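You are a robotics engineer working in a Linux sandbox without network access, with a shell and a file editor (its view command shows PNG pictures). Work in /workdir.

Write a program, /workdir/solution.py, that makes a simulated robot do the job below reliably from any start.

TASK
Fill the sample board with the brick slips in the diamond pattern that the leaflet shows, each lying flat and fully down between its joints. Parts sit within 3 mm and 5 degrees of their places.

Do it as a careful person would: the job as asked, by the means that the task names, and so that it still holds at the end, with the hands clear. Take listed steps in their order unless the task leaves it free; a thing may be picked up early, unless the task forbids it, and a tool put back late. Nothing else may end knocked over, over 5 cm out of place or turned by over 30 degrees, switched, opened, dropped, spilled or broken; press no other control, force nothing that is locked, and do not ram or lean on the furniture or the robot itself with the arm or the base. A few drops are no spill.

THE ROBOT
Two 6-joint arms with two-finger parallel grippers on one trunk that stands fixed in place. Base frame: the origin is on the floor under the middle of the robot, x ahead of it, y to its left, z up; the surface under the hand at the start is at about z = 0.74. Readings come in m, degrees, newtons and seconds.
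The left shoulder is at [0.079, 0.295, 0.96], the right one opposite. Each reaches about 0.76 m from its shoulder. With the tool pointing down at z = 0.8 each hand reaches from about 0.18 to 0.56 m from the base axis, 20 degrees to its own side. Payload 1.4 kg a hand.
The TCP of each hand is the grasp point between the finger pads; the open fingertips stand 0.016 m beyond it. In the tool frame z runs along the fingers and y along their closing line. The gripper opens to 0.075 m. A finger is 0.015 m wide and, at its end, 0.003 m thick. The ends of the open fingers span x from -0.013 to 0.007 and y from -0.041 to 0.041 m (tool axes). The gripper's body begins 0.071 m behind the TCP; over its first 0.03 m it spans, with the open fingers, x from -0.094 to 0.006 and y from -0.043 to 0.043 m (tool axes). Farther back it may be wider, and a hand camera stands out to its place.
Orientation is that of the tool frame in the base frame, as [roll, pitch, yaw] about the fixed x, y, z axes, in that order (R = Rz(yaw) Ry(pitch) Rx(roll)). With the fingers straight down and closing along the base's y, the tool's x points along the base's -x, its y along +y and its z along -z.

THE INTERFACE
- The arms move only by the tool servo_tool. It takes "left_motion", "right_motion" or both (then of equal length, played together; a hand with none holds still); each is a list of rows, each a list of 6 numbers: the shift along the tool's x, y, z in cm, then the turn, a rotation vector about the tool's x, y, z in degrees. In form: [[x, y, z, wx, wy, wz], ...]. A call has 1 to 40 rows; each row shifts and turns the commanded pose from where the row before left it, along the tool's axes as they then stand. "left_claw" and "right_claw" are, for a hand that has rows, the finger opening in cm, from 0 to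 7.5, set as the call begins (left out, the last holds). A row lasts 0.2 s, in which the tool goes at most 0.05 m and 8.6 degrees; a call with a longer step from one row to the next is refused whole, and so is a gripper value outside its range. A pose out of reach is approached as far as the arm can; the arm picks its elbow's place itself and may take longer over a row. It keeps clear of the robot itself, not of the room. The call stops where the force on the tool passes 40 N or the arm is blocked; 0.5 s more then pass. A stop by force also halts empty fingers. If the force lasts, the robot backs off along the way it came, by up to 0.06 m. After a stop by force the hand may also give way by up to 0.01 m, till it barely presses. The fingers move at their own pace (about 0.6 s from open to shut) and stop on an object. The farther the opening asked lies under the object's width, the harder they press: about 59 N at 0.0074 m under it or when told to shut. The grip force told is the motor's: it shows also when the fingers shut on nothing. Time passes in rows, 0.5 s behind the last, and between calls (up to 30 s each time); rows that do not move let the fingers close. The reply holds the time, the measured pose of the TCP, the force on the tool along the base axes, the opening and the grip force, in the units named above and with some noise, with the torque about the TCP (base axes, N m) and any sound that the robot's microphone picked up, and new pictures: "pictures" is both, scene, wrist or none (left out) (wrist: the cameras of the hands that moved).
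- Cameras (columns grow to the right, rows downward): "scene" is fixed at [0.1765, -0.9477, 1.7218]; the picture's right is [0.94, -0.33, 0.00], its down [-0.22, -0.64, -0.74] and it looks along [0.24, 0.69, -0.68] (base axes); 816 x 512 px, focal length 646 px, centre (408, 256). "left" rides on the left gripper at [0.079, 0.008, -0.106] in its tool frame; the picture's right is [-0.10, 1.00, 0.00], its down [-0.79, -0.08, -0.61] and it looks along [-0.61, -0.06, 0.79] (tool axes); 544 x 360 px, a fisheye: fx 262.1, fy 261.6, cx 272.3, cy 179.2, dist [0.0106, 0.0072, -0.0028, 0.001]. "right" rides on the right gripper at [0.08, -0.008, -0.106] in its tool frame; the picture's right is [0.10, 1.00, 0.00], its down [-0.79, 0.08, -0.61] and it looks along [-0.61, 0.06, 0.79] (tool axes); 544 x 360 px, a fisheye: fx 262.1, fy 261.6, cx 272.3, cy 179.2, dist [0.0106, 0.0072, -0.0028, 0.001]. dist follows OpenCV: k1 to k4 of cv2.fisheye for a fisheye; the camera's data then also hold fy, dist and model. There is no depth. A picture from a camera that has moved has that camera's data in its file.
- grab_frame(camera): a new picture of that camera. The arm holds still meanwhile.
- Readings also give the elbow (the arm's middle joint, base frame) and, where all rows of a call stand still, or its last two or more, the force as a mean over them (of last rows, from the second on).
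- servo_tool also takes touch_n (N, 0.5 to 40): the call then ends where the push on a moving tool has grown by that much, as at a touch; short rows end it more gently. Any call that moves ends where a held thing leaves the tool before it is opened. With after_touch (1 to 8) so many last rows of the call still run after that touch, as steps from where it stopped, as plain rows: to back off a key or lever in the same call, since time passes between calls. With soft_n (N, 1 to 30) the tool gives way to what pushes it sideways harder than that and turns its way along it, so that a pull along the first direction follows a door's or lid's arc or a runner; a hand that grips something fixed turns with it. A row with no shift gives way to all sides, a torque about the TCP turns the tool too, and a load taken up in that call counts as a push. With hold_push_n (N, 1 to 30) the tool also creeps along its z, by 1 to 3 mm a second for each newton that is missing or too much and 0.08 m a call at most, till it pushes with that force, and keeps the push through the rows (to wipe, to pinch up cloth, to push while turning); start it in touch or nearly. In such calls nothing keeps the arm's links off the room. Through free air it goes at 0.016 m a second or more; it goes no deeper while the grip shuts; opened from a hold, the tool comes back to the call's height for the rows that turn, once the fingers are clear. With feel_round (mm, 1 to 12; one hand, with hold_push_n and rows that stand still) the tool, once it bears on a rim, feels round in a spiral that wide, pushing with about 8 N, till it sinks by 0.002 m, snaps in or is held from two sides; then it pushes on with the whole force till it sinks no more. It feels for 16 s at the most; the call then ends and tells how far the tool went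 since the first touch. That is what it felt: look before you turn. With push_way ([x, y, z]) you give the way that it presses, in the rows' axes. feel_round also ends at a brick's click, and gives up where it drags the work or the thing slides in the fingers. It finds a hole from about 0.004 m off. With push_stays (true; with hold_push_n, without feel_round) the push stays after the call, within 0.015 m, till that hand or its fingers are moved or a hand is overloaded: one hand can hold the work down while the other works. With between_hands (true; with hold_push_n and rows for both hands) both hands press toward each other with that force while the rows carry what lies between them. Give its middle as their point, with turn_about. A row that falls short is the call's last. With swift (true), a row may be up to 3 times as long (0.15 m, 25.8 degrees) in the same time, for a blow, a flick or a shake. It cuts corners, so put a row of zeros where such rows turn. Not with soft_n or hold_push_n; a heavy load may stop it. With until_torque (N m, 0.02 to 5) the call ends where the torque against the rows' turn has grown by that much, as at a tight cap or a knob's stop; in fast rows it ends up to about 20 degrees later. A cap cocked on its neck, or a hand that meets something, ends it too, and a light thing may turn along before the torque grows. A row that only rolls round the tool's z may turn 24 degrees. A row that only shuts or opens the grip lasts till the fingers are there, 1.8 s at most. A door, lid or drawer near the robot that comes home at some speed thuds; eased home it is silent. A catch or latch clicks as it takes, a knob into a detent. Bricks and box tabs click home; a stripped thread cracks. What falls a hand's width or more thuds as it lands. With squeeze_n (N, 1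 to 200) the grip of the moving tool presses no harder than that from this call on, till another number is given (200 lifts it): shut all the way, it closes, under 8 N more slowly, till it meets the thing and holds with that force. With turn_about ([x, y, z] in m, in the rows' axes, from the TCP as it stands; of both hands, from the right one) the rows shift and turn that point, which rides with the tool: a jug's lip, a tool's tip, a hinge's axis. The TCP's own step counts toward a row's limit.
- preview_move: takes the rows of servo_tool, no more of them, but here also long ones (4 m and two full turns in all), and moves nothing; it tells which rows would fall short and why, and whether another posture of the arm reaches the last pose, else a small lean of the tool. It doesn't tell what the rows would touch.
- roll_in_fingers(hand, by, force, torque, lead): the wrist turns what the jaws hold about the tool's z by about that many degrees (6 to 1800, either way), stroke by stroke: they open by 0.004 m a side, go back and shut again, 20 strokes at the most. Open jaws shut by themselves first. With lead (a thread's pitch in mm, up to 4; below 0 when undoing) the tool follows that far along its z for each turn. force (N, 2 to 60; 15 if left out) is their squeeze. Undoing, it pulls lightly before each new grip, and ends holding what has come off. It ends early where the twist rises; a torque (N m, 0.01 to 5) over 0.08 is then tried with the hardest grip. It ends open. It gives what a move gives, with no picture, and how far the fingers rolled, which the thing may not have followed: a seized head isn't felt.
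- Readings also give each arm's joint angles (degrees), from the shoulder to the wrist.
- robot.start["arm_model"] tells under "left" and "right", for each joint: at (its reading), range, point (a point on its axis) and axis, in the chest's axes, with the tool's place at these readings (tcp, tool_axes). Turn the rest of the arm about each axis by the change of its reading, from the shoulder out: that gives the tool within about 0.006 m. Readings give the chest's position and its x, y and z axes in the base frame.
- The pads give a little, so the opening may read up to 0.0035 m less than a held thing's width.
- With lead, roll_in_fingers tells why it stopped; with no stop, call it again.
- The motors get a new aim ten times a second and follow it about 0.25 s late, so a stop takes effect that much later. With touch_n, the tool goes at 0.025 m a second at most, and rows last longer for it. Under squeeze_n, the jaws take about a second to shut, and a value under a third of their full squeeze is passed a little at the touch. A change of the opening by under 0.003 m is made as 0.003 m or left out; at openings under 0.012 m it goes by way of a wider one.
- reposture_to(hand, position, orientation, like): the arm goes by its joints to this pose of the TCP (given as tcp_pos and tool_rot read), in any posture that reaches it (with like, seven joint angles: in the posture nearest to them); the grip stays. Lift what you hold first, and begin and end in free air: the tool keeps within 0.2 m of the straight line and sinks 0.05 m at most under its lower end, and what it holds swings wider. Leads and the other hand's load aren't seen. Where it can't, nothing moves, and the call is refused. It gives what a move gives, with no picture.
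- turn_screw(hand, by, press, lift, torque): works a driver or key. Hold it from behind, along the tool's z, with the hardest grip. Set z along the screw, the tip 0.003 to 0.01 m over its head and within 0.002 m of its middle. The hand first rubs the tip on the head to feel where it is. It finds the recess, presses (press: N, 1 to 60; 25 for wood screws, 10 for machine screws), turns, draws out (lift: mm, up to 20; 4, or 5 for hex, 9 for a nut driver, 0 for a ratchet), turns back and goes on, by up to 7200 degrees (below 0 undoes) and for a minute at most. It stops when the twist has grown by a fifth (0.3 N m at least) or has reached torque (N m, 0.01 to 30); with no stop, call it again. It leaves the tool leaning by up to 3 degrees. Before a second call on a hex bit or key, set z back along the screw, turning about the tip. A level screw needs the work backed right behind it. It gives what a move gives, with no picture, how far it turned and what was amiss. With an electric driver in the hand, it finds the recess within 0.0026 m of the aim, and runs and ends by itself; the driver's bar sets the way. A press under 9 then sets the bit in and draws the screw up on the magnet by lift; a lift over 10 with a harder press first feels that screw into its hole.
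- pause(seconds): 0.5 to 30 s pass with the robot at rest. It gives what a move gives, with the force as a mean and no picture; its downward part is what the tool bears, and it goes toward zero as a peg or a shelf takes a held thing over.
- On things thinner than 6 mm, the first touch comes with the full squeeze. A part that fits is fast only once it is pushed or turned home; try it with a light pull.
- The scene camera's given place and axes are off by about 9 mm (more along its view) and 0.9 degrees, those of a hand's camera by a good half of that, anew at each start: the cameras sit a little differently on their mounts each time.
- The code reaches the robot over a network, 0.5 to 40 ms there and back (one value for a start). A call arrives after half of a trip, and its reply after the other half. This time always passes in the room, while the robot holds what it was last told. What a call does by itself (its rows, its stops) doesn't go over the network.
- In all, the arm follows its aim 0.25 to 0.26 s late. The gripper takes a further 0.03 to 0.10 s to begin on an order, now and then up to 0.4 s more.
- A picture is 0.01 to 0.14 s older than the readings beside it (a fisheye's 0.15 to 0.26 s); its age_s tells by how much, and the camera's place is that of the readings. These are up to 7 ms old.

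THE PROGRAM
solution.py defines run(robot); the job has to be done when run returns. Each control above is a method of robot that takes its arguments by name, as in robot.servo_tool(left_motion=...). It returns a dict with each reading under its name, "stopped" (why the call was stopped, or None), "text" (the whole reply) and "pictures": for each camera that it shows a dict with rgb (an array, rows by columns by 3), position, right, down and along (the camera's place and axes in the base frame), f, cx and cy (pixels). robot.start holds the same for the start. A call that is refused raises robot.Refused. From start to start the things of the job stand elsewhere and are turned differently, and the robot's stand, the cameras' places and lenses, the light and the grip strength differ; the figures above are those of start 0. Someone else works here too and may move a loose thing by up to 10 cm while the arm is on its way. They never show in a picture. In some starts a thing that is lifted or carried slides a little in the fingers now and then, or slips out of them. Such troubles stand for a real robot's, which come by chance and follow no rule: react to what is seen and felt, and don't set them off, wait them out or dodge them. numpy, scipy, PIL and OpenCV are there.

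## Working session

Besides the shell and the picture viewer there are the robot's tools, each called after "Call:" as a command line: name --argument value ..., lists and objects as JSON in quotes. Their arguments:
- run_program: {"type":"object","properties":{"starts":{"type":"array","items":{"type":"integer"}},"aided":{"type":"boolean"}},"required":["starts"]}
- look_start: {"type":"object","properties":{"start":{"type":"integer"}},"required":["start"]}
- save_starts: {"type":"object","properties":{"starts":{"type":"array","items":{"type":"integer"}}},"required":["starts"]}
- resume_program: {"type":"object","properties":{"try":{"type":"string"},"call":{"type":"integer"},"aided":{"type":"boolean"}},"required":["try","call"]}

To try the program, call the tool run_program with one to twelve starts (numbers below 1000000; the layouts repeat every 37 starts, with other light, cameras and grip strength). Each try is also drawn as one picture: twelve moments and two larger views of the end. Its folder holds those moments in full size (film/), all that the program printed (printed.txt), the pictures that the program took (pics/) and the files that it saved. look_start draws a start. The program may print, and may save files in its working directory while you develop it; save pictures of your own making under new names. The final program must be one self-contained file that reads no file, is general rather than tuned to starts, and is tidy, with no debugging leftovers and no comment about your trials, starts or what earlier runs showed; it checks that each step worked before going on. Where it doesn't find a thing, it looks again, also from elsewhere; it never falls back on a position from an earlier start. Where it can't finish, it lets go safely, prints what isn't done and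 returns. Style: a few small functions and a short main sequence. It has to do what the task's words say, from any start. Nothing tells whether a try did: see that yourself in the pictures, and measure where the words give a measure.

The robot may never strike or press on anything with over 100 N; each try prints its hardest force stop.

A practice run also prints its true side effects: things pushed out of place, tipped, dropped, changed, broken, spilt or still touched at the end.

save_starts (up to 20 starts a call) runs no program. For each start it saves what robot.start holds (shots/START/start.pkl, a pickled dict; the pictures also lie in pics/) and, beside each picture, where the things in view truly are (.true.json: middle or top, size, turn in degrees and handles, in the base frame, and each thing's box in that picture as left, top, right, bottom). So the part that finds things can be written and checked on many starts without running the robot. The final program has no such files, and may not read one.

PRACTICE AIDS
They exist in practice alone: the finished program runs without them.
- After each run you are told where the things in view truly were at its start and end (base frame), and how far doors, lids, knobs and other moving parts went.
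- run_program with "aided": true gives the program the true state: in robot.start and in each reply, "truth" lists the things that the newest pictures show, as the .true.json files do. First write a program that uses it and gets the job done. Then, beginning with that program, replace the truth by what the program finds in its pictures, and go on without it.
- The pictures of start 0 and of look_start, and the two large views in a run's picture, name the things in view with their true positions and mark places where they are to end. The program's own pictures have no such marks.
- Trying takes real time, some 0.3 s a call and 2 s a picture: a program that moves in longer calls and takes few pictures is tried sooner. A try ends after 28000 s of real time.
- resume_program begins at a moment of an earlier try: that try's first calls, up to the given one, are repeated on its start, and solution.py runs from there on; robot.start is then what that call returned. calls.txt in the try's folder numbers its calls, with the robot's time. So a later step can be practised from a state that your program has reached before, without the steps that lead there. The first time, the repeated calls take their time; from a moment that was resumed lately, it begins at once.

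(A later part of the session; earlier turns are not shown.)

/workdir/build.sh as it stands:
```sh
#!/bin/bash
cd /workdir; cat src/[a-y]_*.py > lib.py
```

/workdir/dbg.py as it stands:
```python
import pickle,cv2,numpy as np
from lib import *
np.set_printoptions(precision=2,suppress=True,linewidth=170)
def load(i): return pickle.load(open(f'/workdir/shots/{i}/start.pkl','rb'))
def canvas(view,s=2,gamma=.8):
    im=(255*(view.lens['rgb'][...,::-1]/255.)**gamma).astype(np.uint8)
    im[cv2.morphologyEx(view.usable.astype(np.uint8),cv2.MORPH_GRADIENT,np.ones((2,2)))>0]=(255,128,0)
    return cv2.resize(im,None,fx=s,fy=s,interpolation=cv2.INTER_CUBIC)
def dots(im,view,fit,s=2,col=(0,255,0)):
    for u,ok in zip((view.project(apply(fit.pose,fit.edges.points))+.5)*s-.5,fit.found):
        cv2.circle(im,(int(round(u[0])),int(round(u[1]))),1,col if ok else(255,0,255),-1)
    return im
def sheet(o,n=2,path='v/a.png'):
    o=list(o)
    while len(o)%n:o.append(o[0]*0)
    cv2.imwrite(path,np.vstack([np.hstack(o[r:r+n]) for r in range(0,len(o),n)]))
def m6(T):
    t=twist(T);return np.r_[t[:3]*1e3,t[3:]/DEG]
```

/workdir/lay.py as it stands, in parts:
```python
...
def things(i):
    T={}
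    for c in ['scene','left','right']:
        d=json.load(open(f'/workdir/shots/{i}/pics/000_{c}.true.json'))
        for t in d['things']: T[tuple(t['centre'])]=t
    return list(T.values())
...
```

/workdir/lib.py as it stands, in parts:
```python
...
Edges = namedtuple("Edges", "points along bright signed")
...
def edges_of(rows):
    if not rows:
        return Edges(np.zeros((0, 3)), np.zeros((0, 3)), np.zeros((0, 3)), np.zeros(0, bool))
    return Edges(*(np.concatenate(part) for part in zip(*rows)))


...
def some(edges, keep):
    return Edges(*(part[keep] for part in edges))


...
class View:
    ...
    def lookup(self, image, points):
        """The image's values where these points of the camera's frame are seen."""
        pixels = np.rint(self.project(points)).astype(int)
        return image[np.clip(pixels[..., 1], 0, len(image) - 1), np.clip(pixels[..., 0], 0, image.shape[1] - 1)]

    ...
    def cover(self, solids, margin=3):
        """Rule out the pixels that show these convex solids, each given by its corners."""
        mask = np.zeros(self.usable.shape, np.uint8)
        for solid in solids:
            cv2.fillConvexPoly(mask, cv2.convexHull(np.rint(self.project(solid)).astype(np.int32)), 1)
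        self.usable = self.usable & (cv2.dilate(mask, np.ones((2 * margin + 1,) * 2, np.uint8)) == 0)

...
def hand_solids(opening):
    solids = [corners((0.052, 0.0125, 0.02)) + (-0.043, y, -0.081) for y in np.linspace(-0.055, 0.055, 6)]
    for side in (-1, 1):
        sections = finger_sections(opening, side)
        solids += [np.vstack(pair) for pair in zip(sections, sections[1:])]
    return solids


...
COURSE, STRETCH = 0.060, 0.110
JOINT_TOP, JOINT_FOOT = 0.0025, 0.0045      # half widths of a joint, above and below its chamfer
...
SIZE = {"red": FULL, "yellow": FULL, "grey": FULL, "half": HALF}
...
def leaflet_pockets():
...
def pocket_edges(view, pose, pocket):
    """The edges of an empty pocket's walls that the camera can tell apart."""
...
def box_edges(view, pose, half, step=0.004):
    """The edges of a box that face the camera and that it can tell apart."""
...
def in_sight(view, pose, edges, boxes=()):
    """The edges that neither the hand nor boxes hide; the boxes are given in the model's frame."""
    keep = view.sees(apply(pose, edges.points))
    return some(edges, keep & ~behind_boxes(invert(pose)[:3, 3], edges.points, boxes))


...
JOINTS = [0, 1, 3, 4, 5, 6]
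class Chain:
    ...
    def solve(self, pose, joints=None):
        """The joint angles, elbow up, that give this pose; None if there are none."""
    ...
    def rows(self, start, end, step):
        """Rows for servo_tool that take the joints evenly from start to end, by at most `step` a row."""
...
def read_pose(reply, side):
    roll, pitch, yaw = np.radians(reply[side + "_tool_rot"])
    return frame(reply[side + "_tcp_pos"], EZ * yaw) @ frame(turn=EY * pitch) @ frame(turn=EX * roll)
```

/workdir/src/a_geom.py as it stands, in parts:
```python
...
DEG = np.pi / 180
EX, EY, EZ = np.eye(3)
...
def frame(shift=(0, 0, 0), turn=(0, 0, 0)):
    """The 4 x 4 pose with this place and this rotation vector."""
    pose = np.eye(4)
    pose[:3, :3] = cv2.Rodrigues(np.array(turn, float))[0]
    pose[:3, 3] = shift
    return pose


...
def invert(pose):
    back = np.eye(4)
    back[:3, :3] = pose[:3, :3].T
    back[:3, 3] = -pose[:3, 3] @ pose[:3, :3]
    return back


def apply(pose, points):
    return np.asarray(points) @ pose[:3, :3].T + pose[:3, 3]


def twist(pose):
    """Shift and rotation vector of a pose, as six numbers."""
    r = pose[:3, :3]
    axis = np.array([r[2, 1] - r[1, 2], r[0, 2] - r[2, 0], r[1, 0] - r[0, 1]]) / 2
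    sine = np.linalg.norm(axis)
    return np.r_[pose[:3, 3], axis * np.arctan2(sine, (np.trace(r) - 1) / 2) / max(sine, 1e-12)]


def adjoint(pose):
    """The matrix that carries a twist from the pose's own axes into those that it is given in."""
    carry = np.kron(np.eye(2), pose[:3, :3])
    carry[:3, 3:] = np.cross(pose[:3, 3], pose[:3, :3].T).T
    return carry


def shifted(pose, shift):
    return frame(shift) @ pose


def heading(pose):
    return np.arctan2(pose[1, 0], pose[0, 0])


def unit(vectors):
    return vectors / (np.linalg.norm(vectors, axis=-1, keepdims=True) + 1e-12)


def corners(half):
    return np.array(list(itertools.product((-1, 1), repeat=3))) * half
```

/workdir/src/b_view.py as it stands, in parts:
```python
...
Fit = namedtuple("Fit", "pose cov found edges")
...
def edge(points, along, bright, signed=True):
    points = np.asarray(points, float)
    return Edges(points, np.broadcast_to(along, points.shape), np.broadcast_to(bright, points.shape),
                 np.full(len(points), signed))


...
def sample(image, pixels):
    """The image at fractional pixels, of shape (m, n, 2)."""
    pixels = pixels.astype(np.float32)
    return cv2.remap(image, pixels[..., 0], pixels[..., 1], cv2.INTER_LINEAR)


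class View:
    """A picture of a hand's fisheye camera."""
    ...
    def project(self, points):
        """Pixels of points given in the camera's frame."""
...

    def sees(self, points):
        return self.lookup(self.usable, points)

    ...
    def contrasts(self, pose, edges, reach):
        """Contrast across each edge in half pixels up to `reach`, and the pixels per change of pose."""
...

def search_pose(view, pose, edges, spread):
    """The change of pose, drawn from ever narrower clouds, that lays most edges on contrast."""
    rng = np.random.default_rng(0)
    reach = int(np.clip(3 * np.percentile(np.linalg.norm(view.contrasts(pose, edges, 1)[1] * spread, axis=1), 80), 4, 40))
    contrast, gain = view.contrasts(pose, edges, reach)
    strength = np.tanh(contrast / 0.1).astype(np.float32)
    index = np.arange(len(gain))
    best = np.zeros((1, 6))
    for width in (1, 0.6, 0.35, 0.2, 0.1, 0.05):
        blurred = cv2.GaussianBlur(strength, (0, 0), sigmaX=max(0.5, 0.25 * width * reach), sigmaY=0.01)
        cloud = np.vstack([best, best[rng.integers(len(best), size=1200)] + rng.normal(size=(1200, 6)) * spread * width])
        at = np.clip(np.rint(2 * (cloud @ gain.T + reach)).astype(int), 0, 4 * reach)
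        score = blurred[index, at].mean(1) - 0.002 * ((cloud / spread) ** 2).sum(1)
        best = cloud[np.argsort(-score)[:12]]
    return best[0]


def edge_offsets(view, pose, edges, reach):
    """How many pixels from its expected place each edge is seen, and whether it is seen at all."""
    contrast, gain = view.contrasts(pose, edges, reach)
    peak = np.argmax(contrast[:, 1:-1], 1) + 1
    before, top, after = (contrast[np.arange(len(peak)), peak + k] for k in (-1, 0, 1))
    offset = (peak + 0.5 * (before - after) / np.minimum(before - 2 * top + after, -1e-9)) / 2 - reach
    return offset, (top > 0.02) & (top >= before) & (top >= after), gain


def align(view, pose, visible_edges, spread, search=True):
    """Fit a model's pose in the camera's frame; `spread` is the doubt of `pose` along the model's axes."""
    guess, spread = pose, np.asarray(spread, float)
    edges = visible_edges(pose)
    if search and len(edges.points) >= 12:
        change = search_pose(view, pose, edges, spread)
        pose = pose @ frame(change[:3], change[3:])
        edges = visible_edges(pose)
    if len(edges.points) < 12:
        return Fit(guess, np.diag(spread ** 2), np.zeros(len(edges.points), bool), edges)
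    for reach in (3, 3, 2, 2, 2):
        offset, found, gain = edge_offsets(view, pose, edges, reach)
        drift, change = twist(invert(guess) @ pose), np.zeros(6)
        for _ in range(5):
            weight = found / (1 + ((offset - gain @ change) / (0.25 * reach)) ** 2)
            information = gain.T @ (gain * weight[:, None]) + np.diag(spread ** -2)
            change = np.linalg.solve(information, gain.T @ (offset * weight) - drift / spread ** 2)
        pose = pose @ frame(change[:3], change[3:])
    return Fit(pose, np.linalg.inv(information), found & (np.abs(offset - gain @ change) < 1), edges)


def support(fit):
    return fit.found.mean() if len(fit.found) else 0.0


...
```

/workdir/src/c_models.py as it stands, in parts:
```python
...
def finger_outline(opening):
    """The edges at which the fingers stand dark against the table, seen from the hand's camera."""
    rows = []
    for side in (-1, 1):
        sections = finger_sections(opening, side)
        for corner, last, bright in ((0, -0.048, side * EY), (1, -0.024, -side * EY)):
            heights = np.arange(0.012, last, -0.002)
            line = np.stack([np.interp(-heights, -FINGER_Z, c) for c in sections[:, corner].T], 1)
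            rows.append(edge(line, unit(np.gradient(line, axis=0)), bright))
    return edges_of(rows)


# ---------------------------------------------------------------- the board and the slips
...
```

```bash
cd /workdir && python3 - <<'E'
s=open('src/b_view.py').read()
a=s.index('def search_pose');b=s.index('def edge_offsets')
s=s[:a]+'''def search_pose(view, pose, edges, doubt):
    """The change of pose, drawn from ever narrower clouds, that lays most edges on contrast."""
    rng, spread = np.random.default_rng(0), np.linalg.cholesky(doubt)
    blur = np.linalg.norm(view.contrasts(pose, edges, 1)[1] @ spread, axis=1)
    reach = int(np.clip(3 * np.percentile(blur, 80), 4, 40))
    contrast, gain = view.contrasts(pose, edges, reach)
    strength, gain = np.tanh(contrast / 0.1).astype(np.float32), gain @ spread
    best = np.zeros((1, 6))
    for width in (1, 0.6, 0.35, 0.2, 0.1, 0.05):
        blurred = cv2.GaussianBlur(strength, (0, 0), sigmaX=max(0.5, 0.25 * width * reach), sigmaY=0.01)
        cloud = np.vstack([best, best[rng.integers(len(best), size=800)] + rng.normal(size=(800, 6)) * width])
        at = np.clip(np.rint(2 * (cloud @ gain.T + reach)).astype(int), 0, 4 * reach)
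        score = blurred[np.arange(len(gain)), at].mean(1) - 0.002 * (cloud ** 2).sum(1)
        best = cloud[np.argsort(-score)[:12]]
    return spread @ best[0]


'''+s[b:]
a=s.index('def align');b=s.index('def support')
s=s[:a]+'''def align(view, pose, visible_edges, doubt):
    """Fit a model's pose in the camera's frame; `doubt` is the covariance of `pose` along the model's axes."""
    guess, edges, prior = pose, visible_edges(pose), np.linalg.inv(doubt)
    if len(edges.points) >= 12:
        pose = pose @ twisted(search_pose(view, pose, edges, doubt))
        edges = visible_edges(pose)
    if len(edges.points) < 12:
        return Fit(guess, doubt, np.zeros(len(edges.points), bool), edges)
    for reach in (4, 3, 3, 2, 2, 2):
        offset, found, gain = edge_offsets(view, pose, edges, reach)
        drift, change = twist(invert(guess) @ pose), np.zeros(6)
        for _ in range(5):
            weight = found / (1 + ((offset - gain @ change) / (0.25 * reach)) ** 2)
            information = gain.T @ (gain * weight[:, None]) + prior
            change = np.linalg.solve(information, gain.T @ (offset * weight) - prior @ drift)
        pose = pose @ twisted(change)
    return Fit(pose, np.linalg.inv(information), found & (np.abs(offset - gain @ change) < 1), edges)


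'''+s[b:]
s=s.replace('''    def sees(self, points):''','''    def rectify(self, image, camera, xs, ys, z):
        """The image laid onto a level grid, as seen by a camera at this pose."""
        grid = np.stack(np.broadcast_arrays(xs[:, None], ys, z), -1)
        return sample(image, self.project(apply(invert(camera), grid).astype(np.float32)))

    def sees(self, points):''')
open('src/b_view.py','w').write(s)
s=open('src/a_geom.py').read()
a=s.index('def adjoint');b=s.index('def shifted')
s=s[:a]+'''def twisted(six):
    return frame(six[:3], six[3:])


def doubt_of(shifts, turns):
    """The covariance of a pose with these standard deviations, in mm and degrees."""
    return np.diag(np.r_[np.broadcast_to(shifts, 3) / 1000, np.broadcast_to(turns, 3) * DEG] ** 2)


'''+s[b:]
open('src/a_geom.py','w').write(s)
s=open('src/c_models.py').read()
s=s.replace('''            rows.append(edge(line, unit(np.gradient(line, axis=0)), bright))
''','''            rows.append(edge(line, unit(np.gradient(line, axis=0)), bright))
        tip = np.linspace(sections[0, 0], sections[0, 2], 5)[1:-1]
        rows += [edge(tip, EY, EX + EZ)] * 2
''')
open('src/c_models.py','w').write(s)
E
./build.sh; cat > an11.py <<'E'
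from dbg import *
import kin
th,dl=pickle.load(open('finger.pkl','rb'));print(th*1e3)
o=[];R=[]
for i in range(20):
  s=load(i)
  for h in('left','right'):
    v=View(s['pictures'][h]);X=invert(read_pose(s,h))@v.read_pose;w=s[h+'_grip_width'];E=finger_outline(w)
    F=align(v,invert(X),lambda T:E,doubt_of(5,.4));F=align(v,F.pose,lambda T:E,doubt_of(1.5,.3))
    d=m6(invert(invert(X)@twisted(dl[i,h]))@F.pose);R.append(d);print(i,h[0],'%.2f'%support(F),m6(X@F.pose),d) if i<4 or abs(d[:3]).max()>1.5 else 0
    if i<2:o.append(dots(canvas(v,3),v,F,3)[330:900,300:1300])
print(np.median(R,0),np.std(R,0),np.sqrt(np.diag(F.cov))*1e3);sheet(o)
E
python3 an11.py
```

```text
[  2.75   3.67   5.03   6.49  10.08  16.12  21.95  -4.86 -15.49 -27.93 -39.98   6.85   8.35  -0.38   1.61   5.98  15.98   3.47]
0 l 0.99 [-0.57 -3.15 -6.21  0.19 -0.52  0.1 ] [-0.05  0.12 -0.35  0.04 -0.25  0.17]
0 r 0.95 [-6.29  0.89  1.48 -0.23 -0.12  0.15] [-0.02  0.02  0.02 -0.03 -0.07  0.07]
1 l 0.97 [-5.62 -1.04  3.89 -0.04 -0.24  0.22] [-0.01  0.05 -0.33  0.01 -0.21  0.06]
1 r 0.85 [ 5.96 -1.45 -7.15 -0.17  0.07  0.19] [-0.02  0.11 -0.49  0.01 -0.34  0.14]
2 l 0.99 [ 0.35  0.58 -0.31  0.88  0.31  0.07] [ 0.01  0.05 -0.26  0.07 -0.14  0.12]
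2 r 0.96 [-6.05 -2.57 -0.58  0.08 -0.19  0.16] [-0.   -0.06 -0.41  0.02 -0.24 -0.05]
3 l 0.97 [  4.39  -0.02 -11.31   0.25  -0.54  -0.02] [-0.06  0.13 -0.33  0.1  -0.26  0.24]
3 r 0.78 [ 2.35 -0.89 -2.22 -0.31 -0.32  0.18] [ 0.01  0.   -0.01 -0.05  0.02 -0.04]
16 r 0.94 [  4.94  -1.43 -15.91   0.38  -0.59  -0.01] [  5.7   -3.62 -10.05   0.28  -0.45  -0.02]
[-0.01  0.01 -0.21  0.   -0.14  0.01] [0.91 0.61 1.55 0.08 0.11 0.19] [0.17 0.14 0.35 2.77 3.16 3.77]
```

View /workdir/v/a.png

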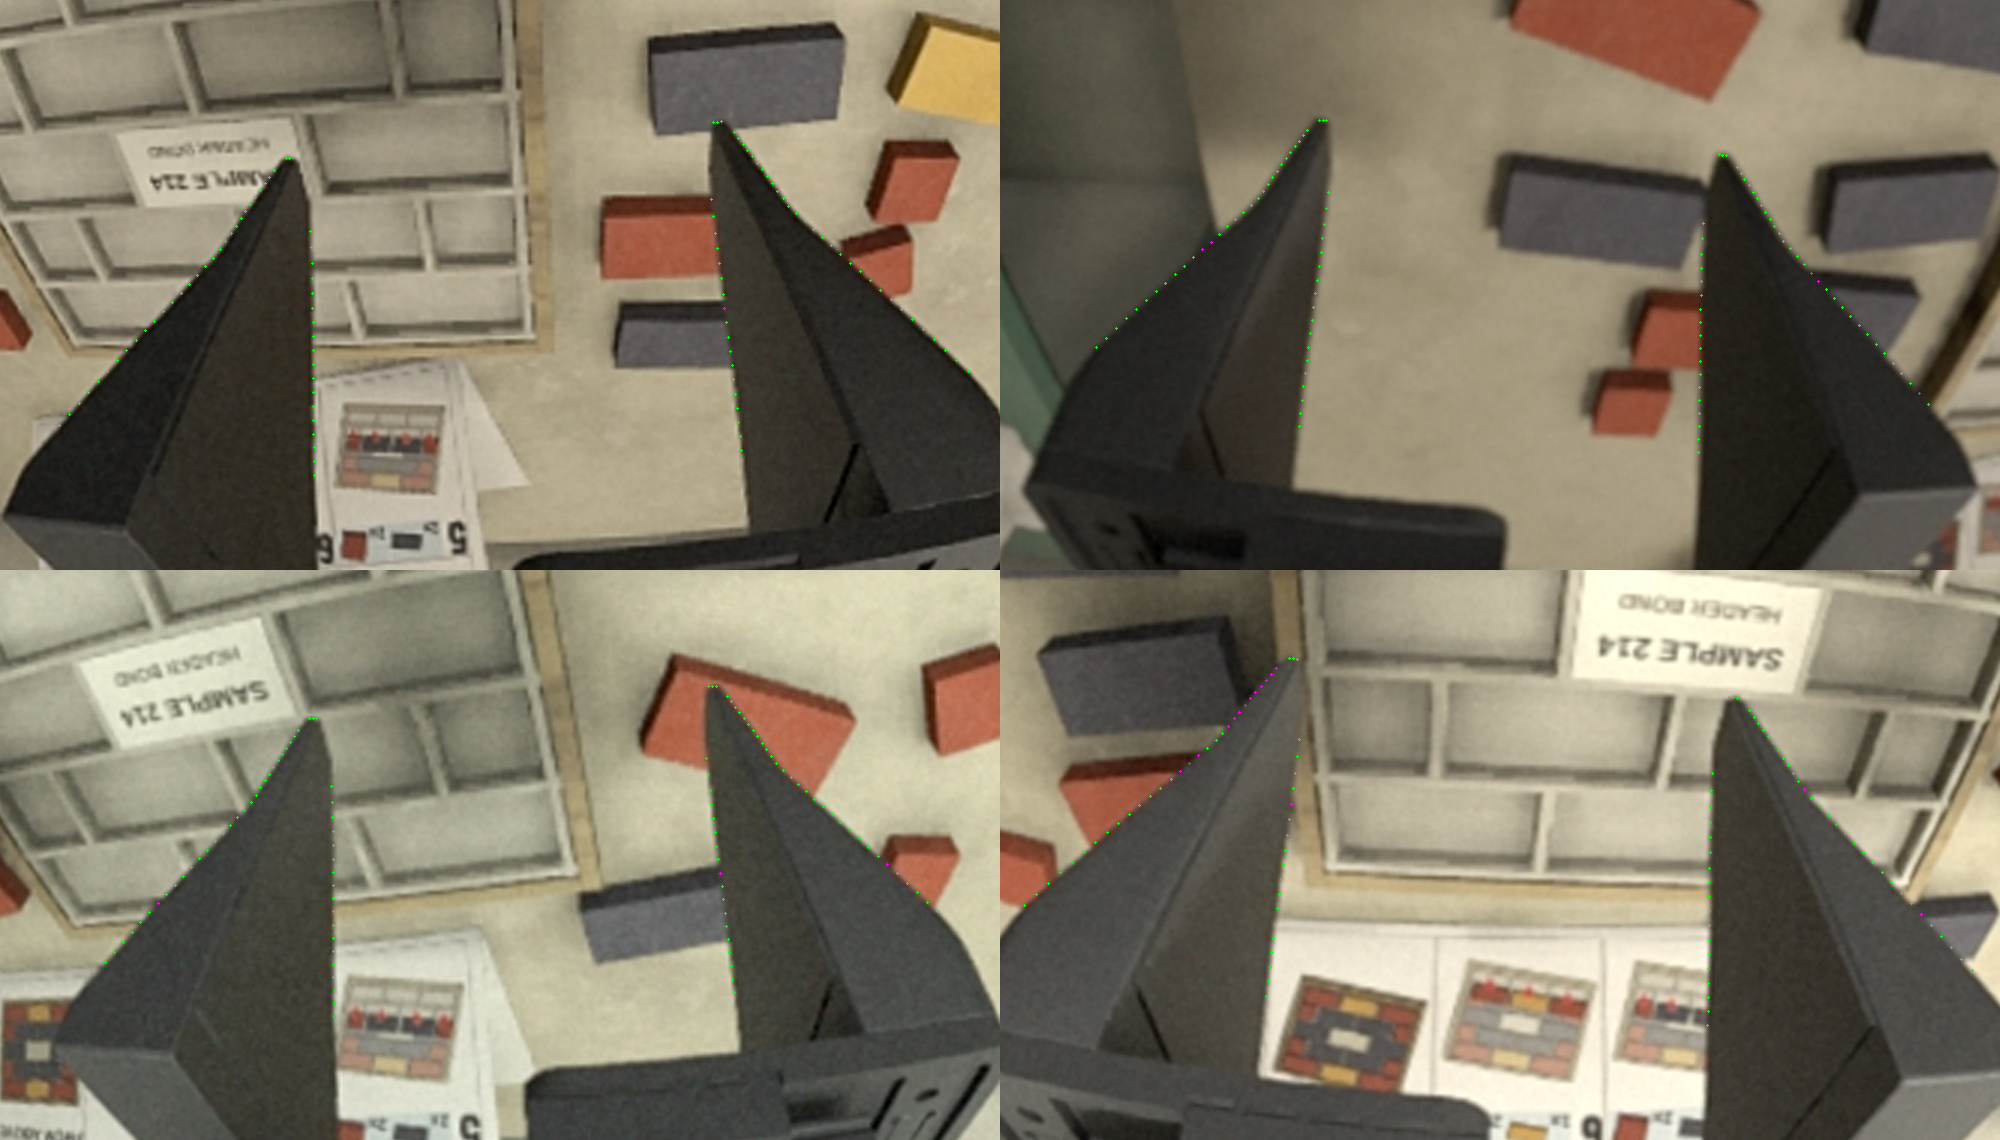

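```bash
cd /workdir && cat > an12.py <<'E'
from dbg import *
import json
D={};BAL=[]
for i in range(20):
  s=load(i)
  for h in('left','right'):
    v=View(s['pictures'][h]);X=invert(read_pose(s,h))@v.read_pose;w=s[h+'_grip_width'];E=finger_outline(w)
    F=align(v,invert(X),lambda T:E,doubt_of(6,.4));v.cover([apply(F.pose,x) for x in hand_solids(w)])
    l=np.log(v.image+4);g=l.mean(2);m=v.usable&(g>np.median(g[v.usable]));bal=np.median(l[m],0);BAL.append(np.exp(bal));l=l-bal
    f=np.dstack([l[...,0]-l[...,1],l[...,1]-l[...,2],l.mean(2)])
    for t in json.load(open(f'shots/{i}/pics/000_{h}.true.json'))['things']:
        x0,y0,x1,y1=t['box'];u,w_=int((x0+x1)/2),int((y0+y1)/2)
        if x1-x0>25 and y1-y0>20 and 5<u<538 and 5<w_<354 and v.usable[w_-3:w_+4,u-3:u+4].all():D.setdefault(t['name'].split()[0],[]).append(np.median(f[w_-2:w_+3,u-2:u+3].reshape(-1,3),0))
    D.setdefault('bright',[]).extend(f[m][::200])
for k,v in D.items():print(k,len(v));print(np.percentile(v,[2,10,50,90,98],axis=0).T)
print(np.percentile(BAL,[0,10,50,90,100],axis=0).T)
E
python3 an12.py
```

```text
Traceback (most recent call last):
  File "/workdir/an12.py", line 12, in <module>
    x0,y0,x1,y1=t['box'];u,w_=int((x0+x1)/2),int((y0+y1)/2)
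                ~^^^^^^^
KeyError: 'box'
```

```bash
cd /workdir && python3 -c "
import json;d=json.load(open('shots/0/pics/000_left.true.json'));print(d.keys(),d['things'][0])"; K=$(python3 -c "
import json;d=json.load(open('shots/0/pics/000_left.true.json'));print([k for k in d['things'][0] if 'box' in k or 'pix' in k][0])"); sed -i "s/t\['box'\]/t['$K']/" an12.py; python3 an12.py
```

```text
dict_keys(['time_s', 'things']) {'name': 'red brick slip', 'centre': [0.615, -0.226, 0.75], 'size': [0.1, 0.05, 0.02], 'yaw': -92.0, 'tilt': 0, 'foot_top_z': [0.74, 0.76], 'box': [68, 205, 111, 228]}Traceback (most recent call last):
  File "/workdir/an12.py", line 12, in <module>
    x0,y0,x1,y1=t['box'];u,w_=int((x0+x1)/2),int((y0+y1)/2)
                ~^^^^^^^
KeyError: 'box'
```

```bash
cd /workdir && sed -i "s/t\['box'\]/t.get('box',[0]*4)/" an12.py; python3 an12.py
```

```text
red 180
[[ 0.59  0.6   0.63  0.66  0.68]
 [ 0.11  0.12  0.15  0.18  0.19]
 [-0.86 -0.76 -0.56 -0.46 -0.35]]
yellow 60
[[ 0.12  0.15  0.17  0.18  0.18]
 [ 0.44  0.46  0.49  0.5   0.51]
 [-0.2  -0.15 -0.07  0.03  0.12]]
grey 186
[[-0.05 -0.04 -0.03 -0.02 -0.01]
 [-0.22 -0.22 -0.2  -0.18 -0.17]
 [-1.28 -1.05 -0.71 -0.56 -0.5 ]]
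bright 12671
[[-0.04 -0.02 -0.    0.01  0.16]
 [-0.09 -0.05  0.    0.03  0.46]
 [-0.2  -0.13 -0.01  0.15  0.23]]
[[142.02 157.41 176.73 202.66 228.63]
 [129.64 149.97 167.79 194.45 213.64]
 [104.04 123.87 142.41 168.83 178.54]]
```

```bash
cd /workdir && cat > src/e_finding.py <<'E'


# ---------------------------------------------------------------- finding the board and the slips

TABLE = -0.022                              # the table's height in the board's frame
GRID = 0.003
# The slips' tints against the table's: log of red over green, and of green over blue.
TINT = {"red": (0.63, 0.15), "half": (0.63, 0.15), "yellow": (0.17, 0.49), "grey": (-0.03, -0.2)}
Slip = namedtuple("Slip", "kind pose")


def tints(view):
    logs = np.log(cv2.GaussianBlur(view.image, (0, 0), 0.8) + 4)
    return logs[..., :2] - logs[..., 1:]


def table_tint(view):
    grey = view.image.mean(2)
    return np.median(tints(view)[view.usable & (grey > np.median(grey[view.usable]))], 0)


def colour_maps(view, balance):
    """For each kind, an image that is 1 where its colour shows, -1 where not, and 0 where nothing is seen."""
    seen = tints(view) - balance
    return {kind: (np.clip(2 - 3.5 * np.linalg.norm(seen - tint, axis=2) / np.hypot(*tint), -1, 1)
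                   * view.usable).astype(np.float32) for kind, tint in TINT.items()}


def turned_grid(reach, yaw):
    """The coordinates of a square of grid cells, in axes that are turned by `yaw`."""
    steps = GRID * np.arange(-int(reach / GRID), int(reach / GRID) + 1)
    return np.stack(np.meshgrid(steps, steps, indexing="ij"), -1) @ frame(turn=EZ * yaw)[:2, :2]


def ridges(image):
    return cv2.GaussianBlur(image, (0, 0), 0.8) - cv2.GaussianBlur(image, (0, 0), 2.5)


def joint_pattern(pockets, yaw):
    cells = turned_grid(0.21, yaw)
    inside = (np.abs(cells) < (2.5 * COURSE + JOINT_TOP, 1.5 * STRETCH + JOINT_TOP)).all(2)
    for pocket in pockets:
        inside &= (np.abs(cells - pocket.middle[:2]) > pocket.cell - JOINT_TOP).any(2)
    return ridges(inside.astype(np.float32))


def board_guesses(view, camera, pockets):
    """Likely poses of the empty board in the camera's frame, for a camera that may be tipped unknowingly."""
    xs = ys = np.arange(-0.39, 0.39, GRID)
    patterns = {yaw: joint_pattern(pockets, yaw) for yaw in np.radians(np.arange(-18, 19, 3))}
    relief, guesses = np.log(view.image.mean(2) + 10), []
    for tip in itertools.product(np.radians([-7, -3.5, 0, 3.5, 7]), repeat=2):
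        tipped = frame(camera[:3, 3], tip + (0,)) @ shifted(camera, -camera[:3, 3])
        level = np.clip(ridges(view.rectify(relief, tipped, xs, ys, 0)), -0.1, 0.1)
        level *= cv2.erode(view.rectify(view.usable.astype(np.uint8), tipped, xs, ys, 0), np.ones((5, 5)))
        for yaw, pattern in patterns.items():
            _, score, _, (j, i) = cv2.minMaxLoc(cv2.filter2D(level, -1, pattern, borderType=cv2.BORDER_CONSTANT))
            guesses.append((score, invert(tipped) @ frame((xs[i], ys[j], 0), EZ * yaw)))
    return [pose for _, pose in sorted(guesses, key=lambda guess: -guess[0])[:6]]


def slip_boxes(slips, pose=np.eye(4)):
    """The slips as boxes in the frame of `pose`."""
    return [(invert(pose) @ slip.pose, SIZE[slip.kind] - 0.0005) for slip in slips]


def fit_board(view, pose, doubt, pockets, loose):
    """Fit the board by its empty pockets and the slips that sit in the others."""
    seated = [Slip(pocket.kind, pocket.seat) for pocket in pockets if pocket.filled]

    def visible_edges(pose):
        rows = [pocket_edges(view, pose, pocket) for pocket in pockets if not pocket.filled]
        for slip in seated:
            edges = box_edges(view, pose @ slip.pose, SIZE[slip.kind], 0.007)
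            turn = slip.pose[:3, :3].T
            edges = Edges(apply(slip.pose, edges.points), edges.along @ turn, edges.bright @ turn, edges.signed)
            rows.append(some(edges, edges.points[:, 2] > 0.005))
        return in_sight(view, pose, edges_of(rows), slip_boxes(seated + loose))

    first = align(view, pose, visible_edges, doubt)
    return align(view, first.pose, visible_edges, doubt_of(2, 0.7))


def fit_slip(view, camera, slip, doubt, others=(), floor=-1.0):
    """Fit a slip whose pose in the board's frame is roughly known; what lies under `floor` is hidden."""
    def visible_edges(pose):
        edges = box_edges(view, pose, SIZE[slip.kind])
        edges = some(edges, apply(camera @ pose, edges.points)[:, 2] > floor)
        return in_sight(view, pose, edges, slip_boxes(others, camera @ pose))

    return align(view, invert(camera) @ slip.pose, visible_edges, doubt)


def top_points(kind, inset=0.004):
    """Points spread over a slip's face."""
    x, y, z = SIZE[kind] - (inset, inset, 0)
    return np.array(list(itertools.product(np.linspace(-x, x, 9), np.linspace(-y, y, 5), [z])))


def colour_share(view, colours, camera, slip):
    """From 1 if the slip's whole face shows its colour to -1 if it shows another; 0 if it is hidden."""
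    return view.lookup(colours[slip.kind], apply(invert(camera) @ slip.pose, top_points(slip.kind))).mean()


def footprint_pattern(kind, yaw):
    outside = (np.abs(turned_grid(0.066, yaw)) - SIZE[kind][:2]).max(2)
    inside, ring = outside < -0.001, (outside > 0.001) & (outside < 0.008)
    return (inside / inside.sum() - 0.5 * ring / ring.sum()).astype(np.float32)


def slip_guesses(view, colours, camera, floor):
    """Slips that would explain the colours if they lay flat at this height, with a score for each."""
    xs, ys = (camera[axis, 3] + np.arange(-0.39, 0.39, GRID) for axis in (0, 1))
    yaws = np.radians(np.arange(0, 180, 7.5))
    for kind, half in SIZE.items():
        ground = np.minimum(*(view.rectify(colours[kind], camera, xs, ys, floor + z) for z in (0.005, 2 * half[2])))
        scores = np.array([cv2.filter2D(ground, -1, footprint_pattern(kind, yaw)) for yaw in yaws])
        best = scores.max(0)
        for i, j in np.argwhere((best > 0.6) & (best == cv2.dilate(best, np.ones((11, 11))))):
            yield best[i, j], Slip(kind, frame((xs[i], ys[j], floor + half[2]), EZ * yaws[scores[:, i, j].argmax()]))


def overlap(one, other):
    """Whether two slips would take up the same room."""
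    core = top_points(one.kind, 0.012) * (1, 1, 0)
    return (np.abs(apply(invert(other.pose) @ one.pose, core)) < SIZE[other.kind]).all(1).any()


def find_slips(view, colours, camera):
    """The slips that lie flat on the table, the best seen first."""
    found = []
    for score, guess in slip_guesses(view, colours, camera, TABLE):
        turns = (0, 90 * DEG) if guess.kind == "half" else (0,)
        for turn in turns:
            turned = Slip(guess.kind, guess.pose @ frame(turn=EZ * turn))
            fit = fit_slip(view, camera, turned, doubt_of((4, 4, 1.5), (0.6, 0.6, 6)))
            if support(fit) > 0.55 and fit.found.sum() > 15:
                found.append((score + 2 * support(fit), Slip(guess.kind, camera @ fit.pose)))
    slips = []
    for _, slip in sorted(found, key=lambda pair: -pair[0]):
        if not any(overlap(slip, other) or overlap(other, slip) for other in slips):
            slips.append(slip)
    return slips
E
cat > src/f_arm.py <<'E'


# ---------------------------------------------------------------- an arm that learns its errors

BOARD_GUESS = np.array([0.4, 0.0, 0.762])
# What may be off, and what changes from look to look: six joints, the camera's mount, the board's pose.
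ERROR_SPREAD = np.r_[np.radians([1, 1.5, 1.5, 4, 4, 4]), [0.003] * 3, [0.6 * DEG] * 3, 0.2, 0.2, 0.01, [0.4 * DEG] * 2, 0.3]
JITTER = np.r_[[0.15 * DEG] * 6, [0.0004] * 3, [0.05 * DEG] * 3, np.zeros(6)]
FRICTION_LAG = np.radians([0.25, 0.7, 0.55, 0.45, 0.4, 0.35])
STILL = [[0.0] * 6]


class Arm(Chain):
    """An arm in the board's frame."""

    def __init__(self, robot, side):
        super().__init__(robot.start, side)
        self.robot, self.side, self.sign = robot, side, 1 if side == "left" else -1
        self.mount = invert(read_pose(robot.start, side)) @ View(robot.start["pictures"][side]).read_pose
        self.errors, self.doubt = np.zeros(18), np.diag(ERROR_SPREAD ** 2)
        self.lag = np.array([-FRICTION_LAG, FRICTION_LAG])
        self.aim = self.zero
        self.balance = None
        self.note(robot.start)

    def note(self, reply):
        self.reply, self.opening = reply, reply[self.side + "_grip_width"]
        coarse = np.radians(reply[self.side + "_joint angles"])[JOINTS]
        fine = self.solve(read_pose(reply, self.side), coarse)
        self.joints = coarse if fine is None else fine

    def board(self, errors=None):
        """The board's pose in the base frame."""
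        return shifted(twisted((self.errors if errors is None else errors)[12:]), BOARD_GUESS)

    def camera(self, joints=None, errors=None):
        joints, errors = self.joints if joints is None else joints, self.errors if errors is None else errors
        return invert(self.board(errors)) @ self.tool(joints + errors[:6]) @ self.mount @ twisted(errors[6:12])

    def hand(self, joints=None):
        """The true pose of the TCP."""
        return self.camera(joints) @ invert(self.mount)

    def joints_for(self, hand, near=None):
        """The joint readings at which the TCP truly has this pose; None if there are none."""
        offsets = self.errors[:6]
        tool = self.board() @ hand @ self.mount @ invert(self.mount @ twisted(self.errors[6:12]))
        joints = self.solve(tool, None if near is None else near + offsets)
        return None if joints is None else joints - offsets

    def expected_board(self, errors):
        """The board's pose in the camera's frame, and how it changes with each error."""
        camera = self.camera(errors=errors)
        slopes = [twist(camera @ invert(self.camera(errors=errors + 1e-6 * e))) / 1e-6 for e in np.eye(18)]
        return invert(camera), np.array(slopes).T

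    def board_doubt(self):
        slopes = self.expected_board(self.errors)[1]
        return slopes @ (self.doubt + np.diag(JITTER ** 2)) @ slopes.T

    def learn(self, fit):
        """Take a sight of the board into the errors, as an iterated Kalman filter does."""
        change, doubt = np.zeros(18), self.doubt + np.diag((0.2 * JITTER) ** 2)
        for _ in range(4):
            pose, slopes = self.expected_board(self.errors + change)
            gain = doubt @ slopes.T @ np.linalg.inv(slopes @ (doubt + np.diag(JITTER ** 2)) @ slopes.T + 2 * fit.cov)
            change = gain @ (twist(invert(pose) @ fit.pose) + slopes @ change)
        self.errors = self.errors + change
        doubt = doubt - gain @ slopes @ doubt
        self.doubt = (doubt + doubt.T) / 2

    def fit_fingers(self, view):
        """Find where the camera truly sits by the fingers' outline; tells whether that was seen."""
        outline = finger_outline(self.opening)
        fit = align(view, invert(self.mount), lambda pose: outline, doubt_of(6, 0.4))
        fit = align(view, fit.pose, lambda pose: outline, doubt_of(1.5, 0.3))
        if support(fit) > 0.7:
            self.mount = invert(fit.pose)
        return support(fit) > 0.7

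    def view(self):
        """The newest picture, with the hand's own parts ruled out."""
        view = View(self.reply["pictures"][self.side])
        view.cover([apply(invert(self.mount), solid) for solid in hand_solids(self.opening)])
        return view
E
./build.sh; cat > an13.py <<'E'
from dbg import *
import time,lay,sys
class R:pass
PK=leaflet_pockets();o=[]
for st,f in[(10,'runs/004_start10'),(17,'runs/004_start17'),(19,'runs/004_start19')]:
  L=pickle.load(open(f+'/log.pkl','rb'));rb=R();rb.start=L[0][2];A={h:Arm(rb,h) for h in('left','right')};got={};S=[]
  for i,(n,k,r) in enumerate(L):
    for h,p in r['pictures'].items():
        if h=='scene' or n!='servo_tool' or r[h+'_grip_width']<.04:continue
        a=A[h];a.note(r);t0=time.time()
        if h not in got:
            ok=a.fit_fingers(View(p));v=a.view();a.balance=table_tint(v)
            Fs=[fit_board(v,g,doubt_of(6,2.5),PK,[]) for g in board_guesses(v,a.camera(),PK)];F=max(Fs,key=lambda f:f.found.sum());got[h]=1
            print(st,h,ok,[round(support(f),2) for f in Fs],len(F.found),'%.1fs'%(time.time()-t0))
        else:
            v=a.view();F=fit_board(v,invert(a.camera()),a.board_doubt(),PK,[])
            S.append('%s%d:%.2f/%d'%(h[0],i,support(F),np.linalg.norm((a.camera()@F.pose)[:3,3])*1e3))
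        if support(F)>.7 and len(F.found)>80:a.learn(F)
  print(' '.join(S))
  for h,a in A.items():print(a.errors[:6]/DEG,a.errors[6:9]*1e3,a.errors[9:12]/DEG,m6(a.board()))
E
time python3 an13.py
```

```text
10 left True [np.float64(0.93), np.float64(0.93), np.float64(0.93), np.float64(0.93), np.float64(0.93), np.float64(0.5)] 391 2.7s
10 right True [np.float64(0.86), np.float64(0.86), np.float64(0.86), np.float64(0.85), np.float64(0.85), np.float64(0.56)] 338 2.4s
l5:0.93/0 l8:0.92/0 l9:0.86/4 l10:0.87/1 l11:0.97/2 l12:0.95/1 l13:0.90/0 l14:0.85/1 l15:0.90/3 l16:0.93/0 l17:0.90/0 l18:0.93/1 l19:0.89/1 l20:0.92/3 l21:0.86/2 l22:0.91/3 l23:0.91/2 l24:0.85/1 l25:0.91/1 l26:0.89/2 r30:0.83/1 r33:0.85/0 r34:0.86/6 r35:0.88/1 r36:0.80/1 r37:0.85/1 r38:0.83/1 r39:0.84/0 r40:0.87/0 r41:0.86/2 r42:0.89/1 r43:0.90/1 r44:0.86/1 r45:0.95/2 r46:0.97/1 r47:0.96/2 r48:0.93/1 r49:0.95/2 r50:0.95/0 r51:0.96/1
[-0.09 -0.64  1.2   0.44 -3.99 -2.44] [ 0.25  1.51 -3.18] [-0.56 -0.11 -0.05] [463.    39.86 766.77  -0.19   0.22  -1.09]
[ 0.06 -0.1   0.86  0.15 -0.55 -2.52] [-0.73  0.14 -2.02] [-0.49  0.08  0.06] [467.72  52.43 762.92   0.34   0.65   0.14]
17 left True [np.float64(0.92), np.float64(0.92), np.float64(0.92), np.float64(0.92), np.float64(0.92), np.float64(0.92)] 284 2.0s
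17 right True [np.float64(0.97), np.float64(0.96), np.float64(0.96), np.float64(0.96), np.float64(0.97), np.float64(0.96)] 249 1.9s
l5:0.94/0 l8:0.92/0 l9:0.90/2 l10:0.96/2 l11:0.94/0 l12:0.99/1 l13:0.99/1 l14:0.89/0 l15:0.86/1 l16:0.99/3 l17:0.93/2 l18:0.93/1 l19:0.97/1 l20:0.98/1 l21:0.99/3 l22:0.95/2 l23:0.93/2 l24:0.94/0 l25:0.96/0 l26:0.94/2 r30:0.95/0 r33:0.95/1 r34:0.92/2 r35:0.96/4 r36:0.95/4 r37:0.96/2 r38:0.91/0 r39:0.95/1 r40:0.86/2 r41:0.97/3 r42:0.94/1 r43:0.97/4 r44:0.88/2 r45:0.91/5 r46:0.95/4 r47:0.97/2 r48:0.97/2 r49:0.99/5 r50:0.93/2 r51:0.98/3
[-0.01  0.01  1.14 -2.31 -0.21 -1.78] [ 0.28  0.78 -3.35] [-0.54 -0.12 -0.1 ] [427.45  49.85 760.06  -0.37   0.62  -0.02]
[ 0.12  0.68 -0.88  7.94  0.17  0.5 ] [-0.02 -0.12 -2.85] [-0.46 -0.13 -0.07] [399.22  50.84 767.02  -0.52   0.47  -0.49]
19 left True [np.float64(0.92), np.float64(0.92), np.float64(0.92), np.float64(0.92), np.float64(0.53), np.float64(0.92)] 339 2.0s
19 right True [np.float64(0.88), np.float64(0.88), np.float64(0.88), np.float64(0.88), np.float64(0.56), np.float64(0.88)] 339 2.1s
l59:0.89/0 l62:0.94/0 l63:0.81/5 l64:0.91/3 l65:0.88/0 l66:0.95/1 l67:0.83/1 l68:0.95/1 l69:0.91/1 l70:0.96/1 l71:0.81/1 l72:0.94/2 l73:0.94/1 l74:0.96/3 l75:0.97/1 l76:0.91/1 l77:0.88/0 l78:0.96/0 l79:0.92/1 l80:0.91/1 r138:0.88/0 r141:0.88/0 r142:0.80/4 r143:0.88/2 r144:0.82/2 r145:0.88/2 r146:0.82/1 r147:0.88/1 r148:0.85/1 r149:0.84/2 r150:0.90/1 r151:0.80/1 r152:0.84/0 r153:0.98/3 r154:0.96/1 r155:0.94/1 r156:0.97/0 r157:0.94/1 r158:0.94/0 r159:0.99/0
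[ 0.14  0.43  0.41 -2.13  0.03  6.22] [ 0.3   0.2  -2.05] [-0.46 -0.09 -0.27] [328.25  44.14 759.22  -0.21   0.58  -0.24]
[-0.04  0.36  0.39  1.63 -2.2   0.82] [ 0.05  1.46 -3.92] [-0.68 -0.1  -0.03] [311.37  56.48 765.63   0.2    0.44   0.37]
real	0m25.092s
user	0m39.227s
sys	0m0.531s
```

```bash
cd /workdir && cat >> dbg.py <<'E'
COL={'red':(0,255,255),'half':(255,255,0),'yellow':(255,0,0),'grey':(0,255,0)}
def boxes(im,view,camera,slips,s=2):
    for sl in slips:
        P=corners(SIZE[sl.kind])[[1,3,7,5,1]];P=np.vstack([np.linspace(a,b,6) for a,b in zip(P,P[1:])])
        u=(view.project(apply(invert(camera)@sl.pose,P))+.5)*s-.5
        cv2.polylines(im,[np.rint(u*8).astype(np.int32)],False,COL[sl.kind],1,cv2.LINE_AA,3)
    return im
E
cat > an14.py <<'E'
from dbg import *
import time,lay,sys
class R:pass
PK=leaflet_pockets();o=[]
for st,f in[(10,'runs/004_start10'),(17,'runs/004_start17'),(19,'runs/004_start19')]:
  L=pickle.load(open(f+'/log.pkl','rb'));rb=R();rb.start=L[0][2];A={h:Arm(rb,h) for h in('left','right')};got={};T=lay.things(st);E=[]
  for i,(n,k,r) in enumerate(L):
    for h,p in r['pictures'].items():
        if h=='scene' or n!='servo_tool' or r[h+'_grip_width']<.04:continue
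        a=A[h];a.note(r)
        if h not in got:
            ok=a.fit_fingers(View(p));v=a.view();a.balance=table_tint(v)
            Fs=[fit_board(v,g,doubt_of(6,2.5),PK,[]) for g in board_guesses(v,a.camera(),PK)[:2]];F=max(Fs,key=lambda f:f.found.sum());got[h]=1
        else:
            v=a.view();F=fit_board(v,invert(a.camera()),a.board_doubt(),PK,[])
        if support(F)>.7 and len(F.found)>80:a.learn(F)
        if i%2:continue
        t0=time.time();cam=invert(F.pose);S=find_slips(v,colour_maps(v,a.balance),cam);dt=time.time()-t0;bad=0
        for s in S:
            P=a.board()@s.pose;t=min(T,key=lambda t:np.linalg.norm(P[:2,3]-t['centre'][:2]));d=(P[:3,3]-t['centre'])*1e3;dy=(heading(P)/DEG-t['yaw']+90)%180-90
            ok=s.kind in t['name'] and (s.kind!='red' or 'half' not in t['name']) and np.linalg.norm(d)<35 and abs(dy)<6
            E.append(np.r_[s.pose[2,3]*1e3,dy])
            if not ok:bad=1;print(st,i,h,'BAD',s.kind,t['name'],d,round(dy),round(np.linalg.norm(s.pose[:2,3]-cam[:2,3]),2))
        if bad and len(o)<6:o.append(boxes(canvas(v),v,cam,S))
  print(st,len(E),np.percentile(E,[5,25,50,75,95],axis=0).T,dt)
sheet(o)
E
time python3 an14.py
```

```text
10 34 right BAD half red brick slip [ -3.09 -25.75   1.81] 0 0.33
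10 48 right BAD half red brick slip [-13.81  27.05  -2.63] 1 0.37
10 22 [[-14.38 -13.53 -12.71 -11.99 -11.15]
 [ -1.73  -1.35  -0.56  -0.29   0.9 ]] 0.5459818840026855
17 14 left BAD half red brick slip [  5.6  -27.58  -4.72] 0 0.14
17 26 left BAD half red brick slip [  2.71 -27.54  -3.99] 1 0.2
17 23 [[-14.68 -13.17 -12.66 -12.09 -11.82]
 [ -1.28  -0.6   -0.31   0.02   0.32]] 0.6268312931060791
19 76 left BAD half red brick slip [  5.35 -34.4   -4.34] 3 0.38
19 142 right BAD yellow yellow brick slip [-18.47  32.88   1.55] -2 0.37
19 144 right BAD half red brick slip [-14.71 -15.92  -0.52] 1 0.38
19 158 right BAD half red brick slip [-39.16   7.45   2.76] 0 0.38
19 24 [[-14.45 -12.98 -12.54 -12.21 -10.96]
 [ -1.54  -0.67  -0.23   0.37   0.67]] 0.6673285961151123
real	0m59.732s
user	1m17.544s
sys	0m0.411s
```

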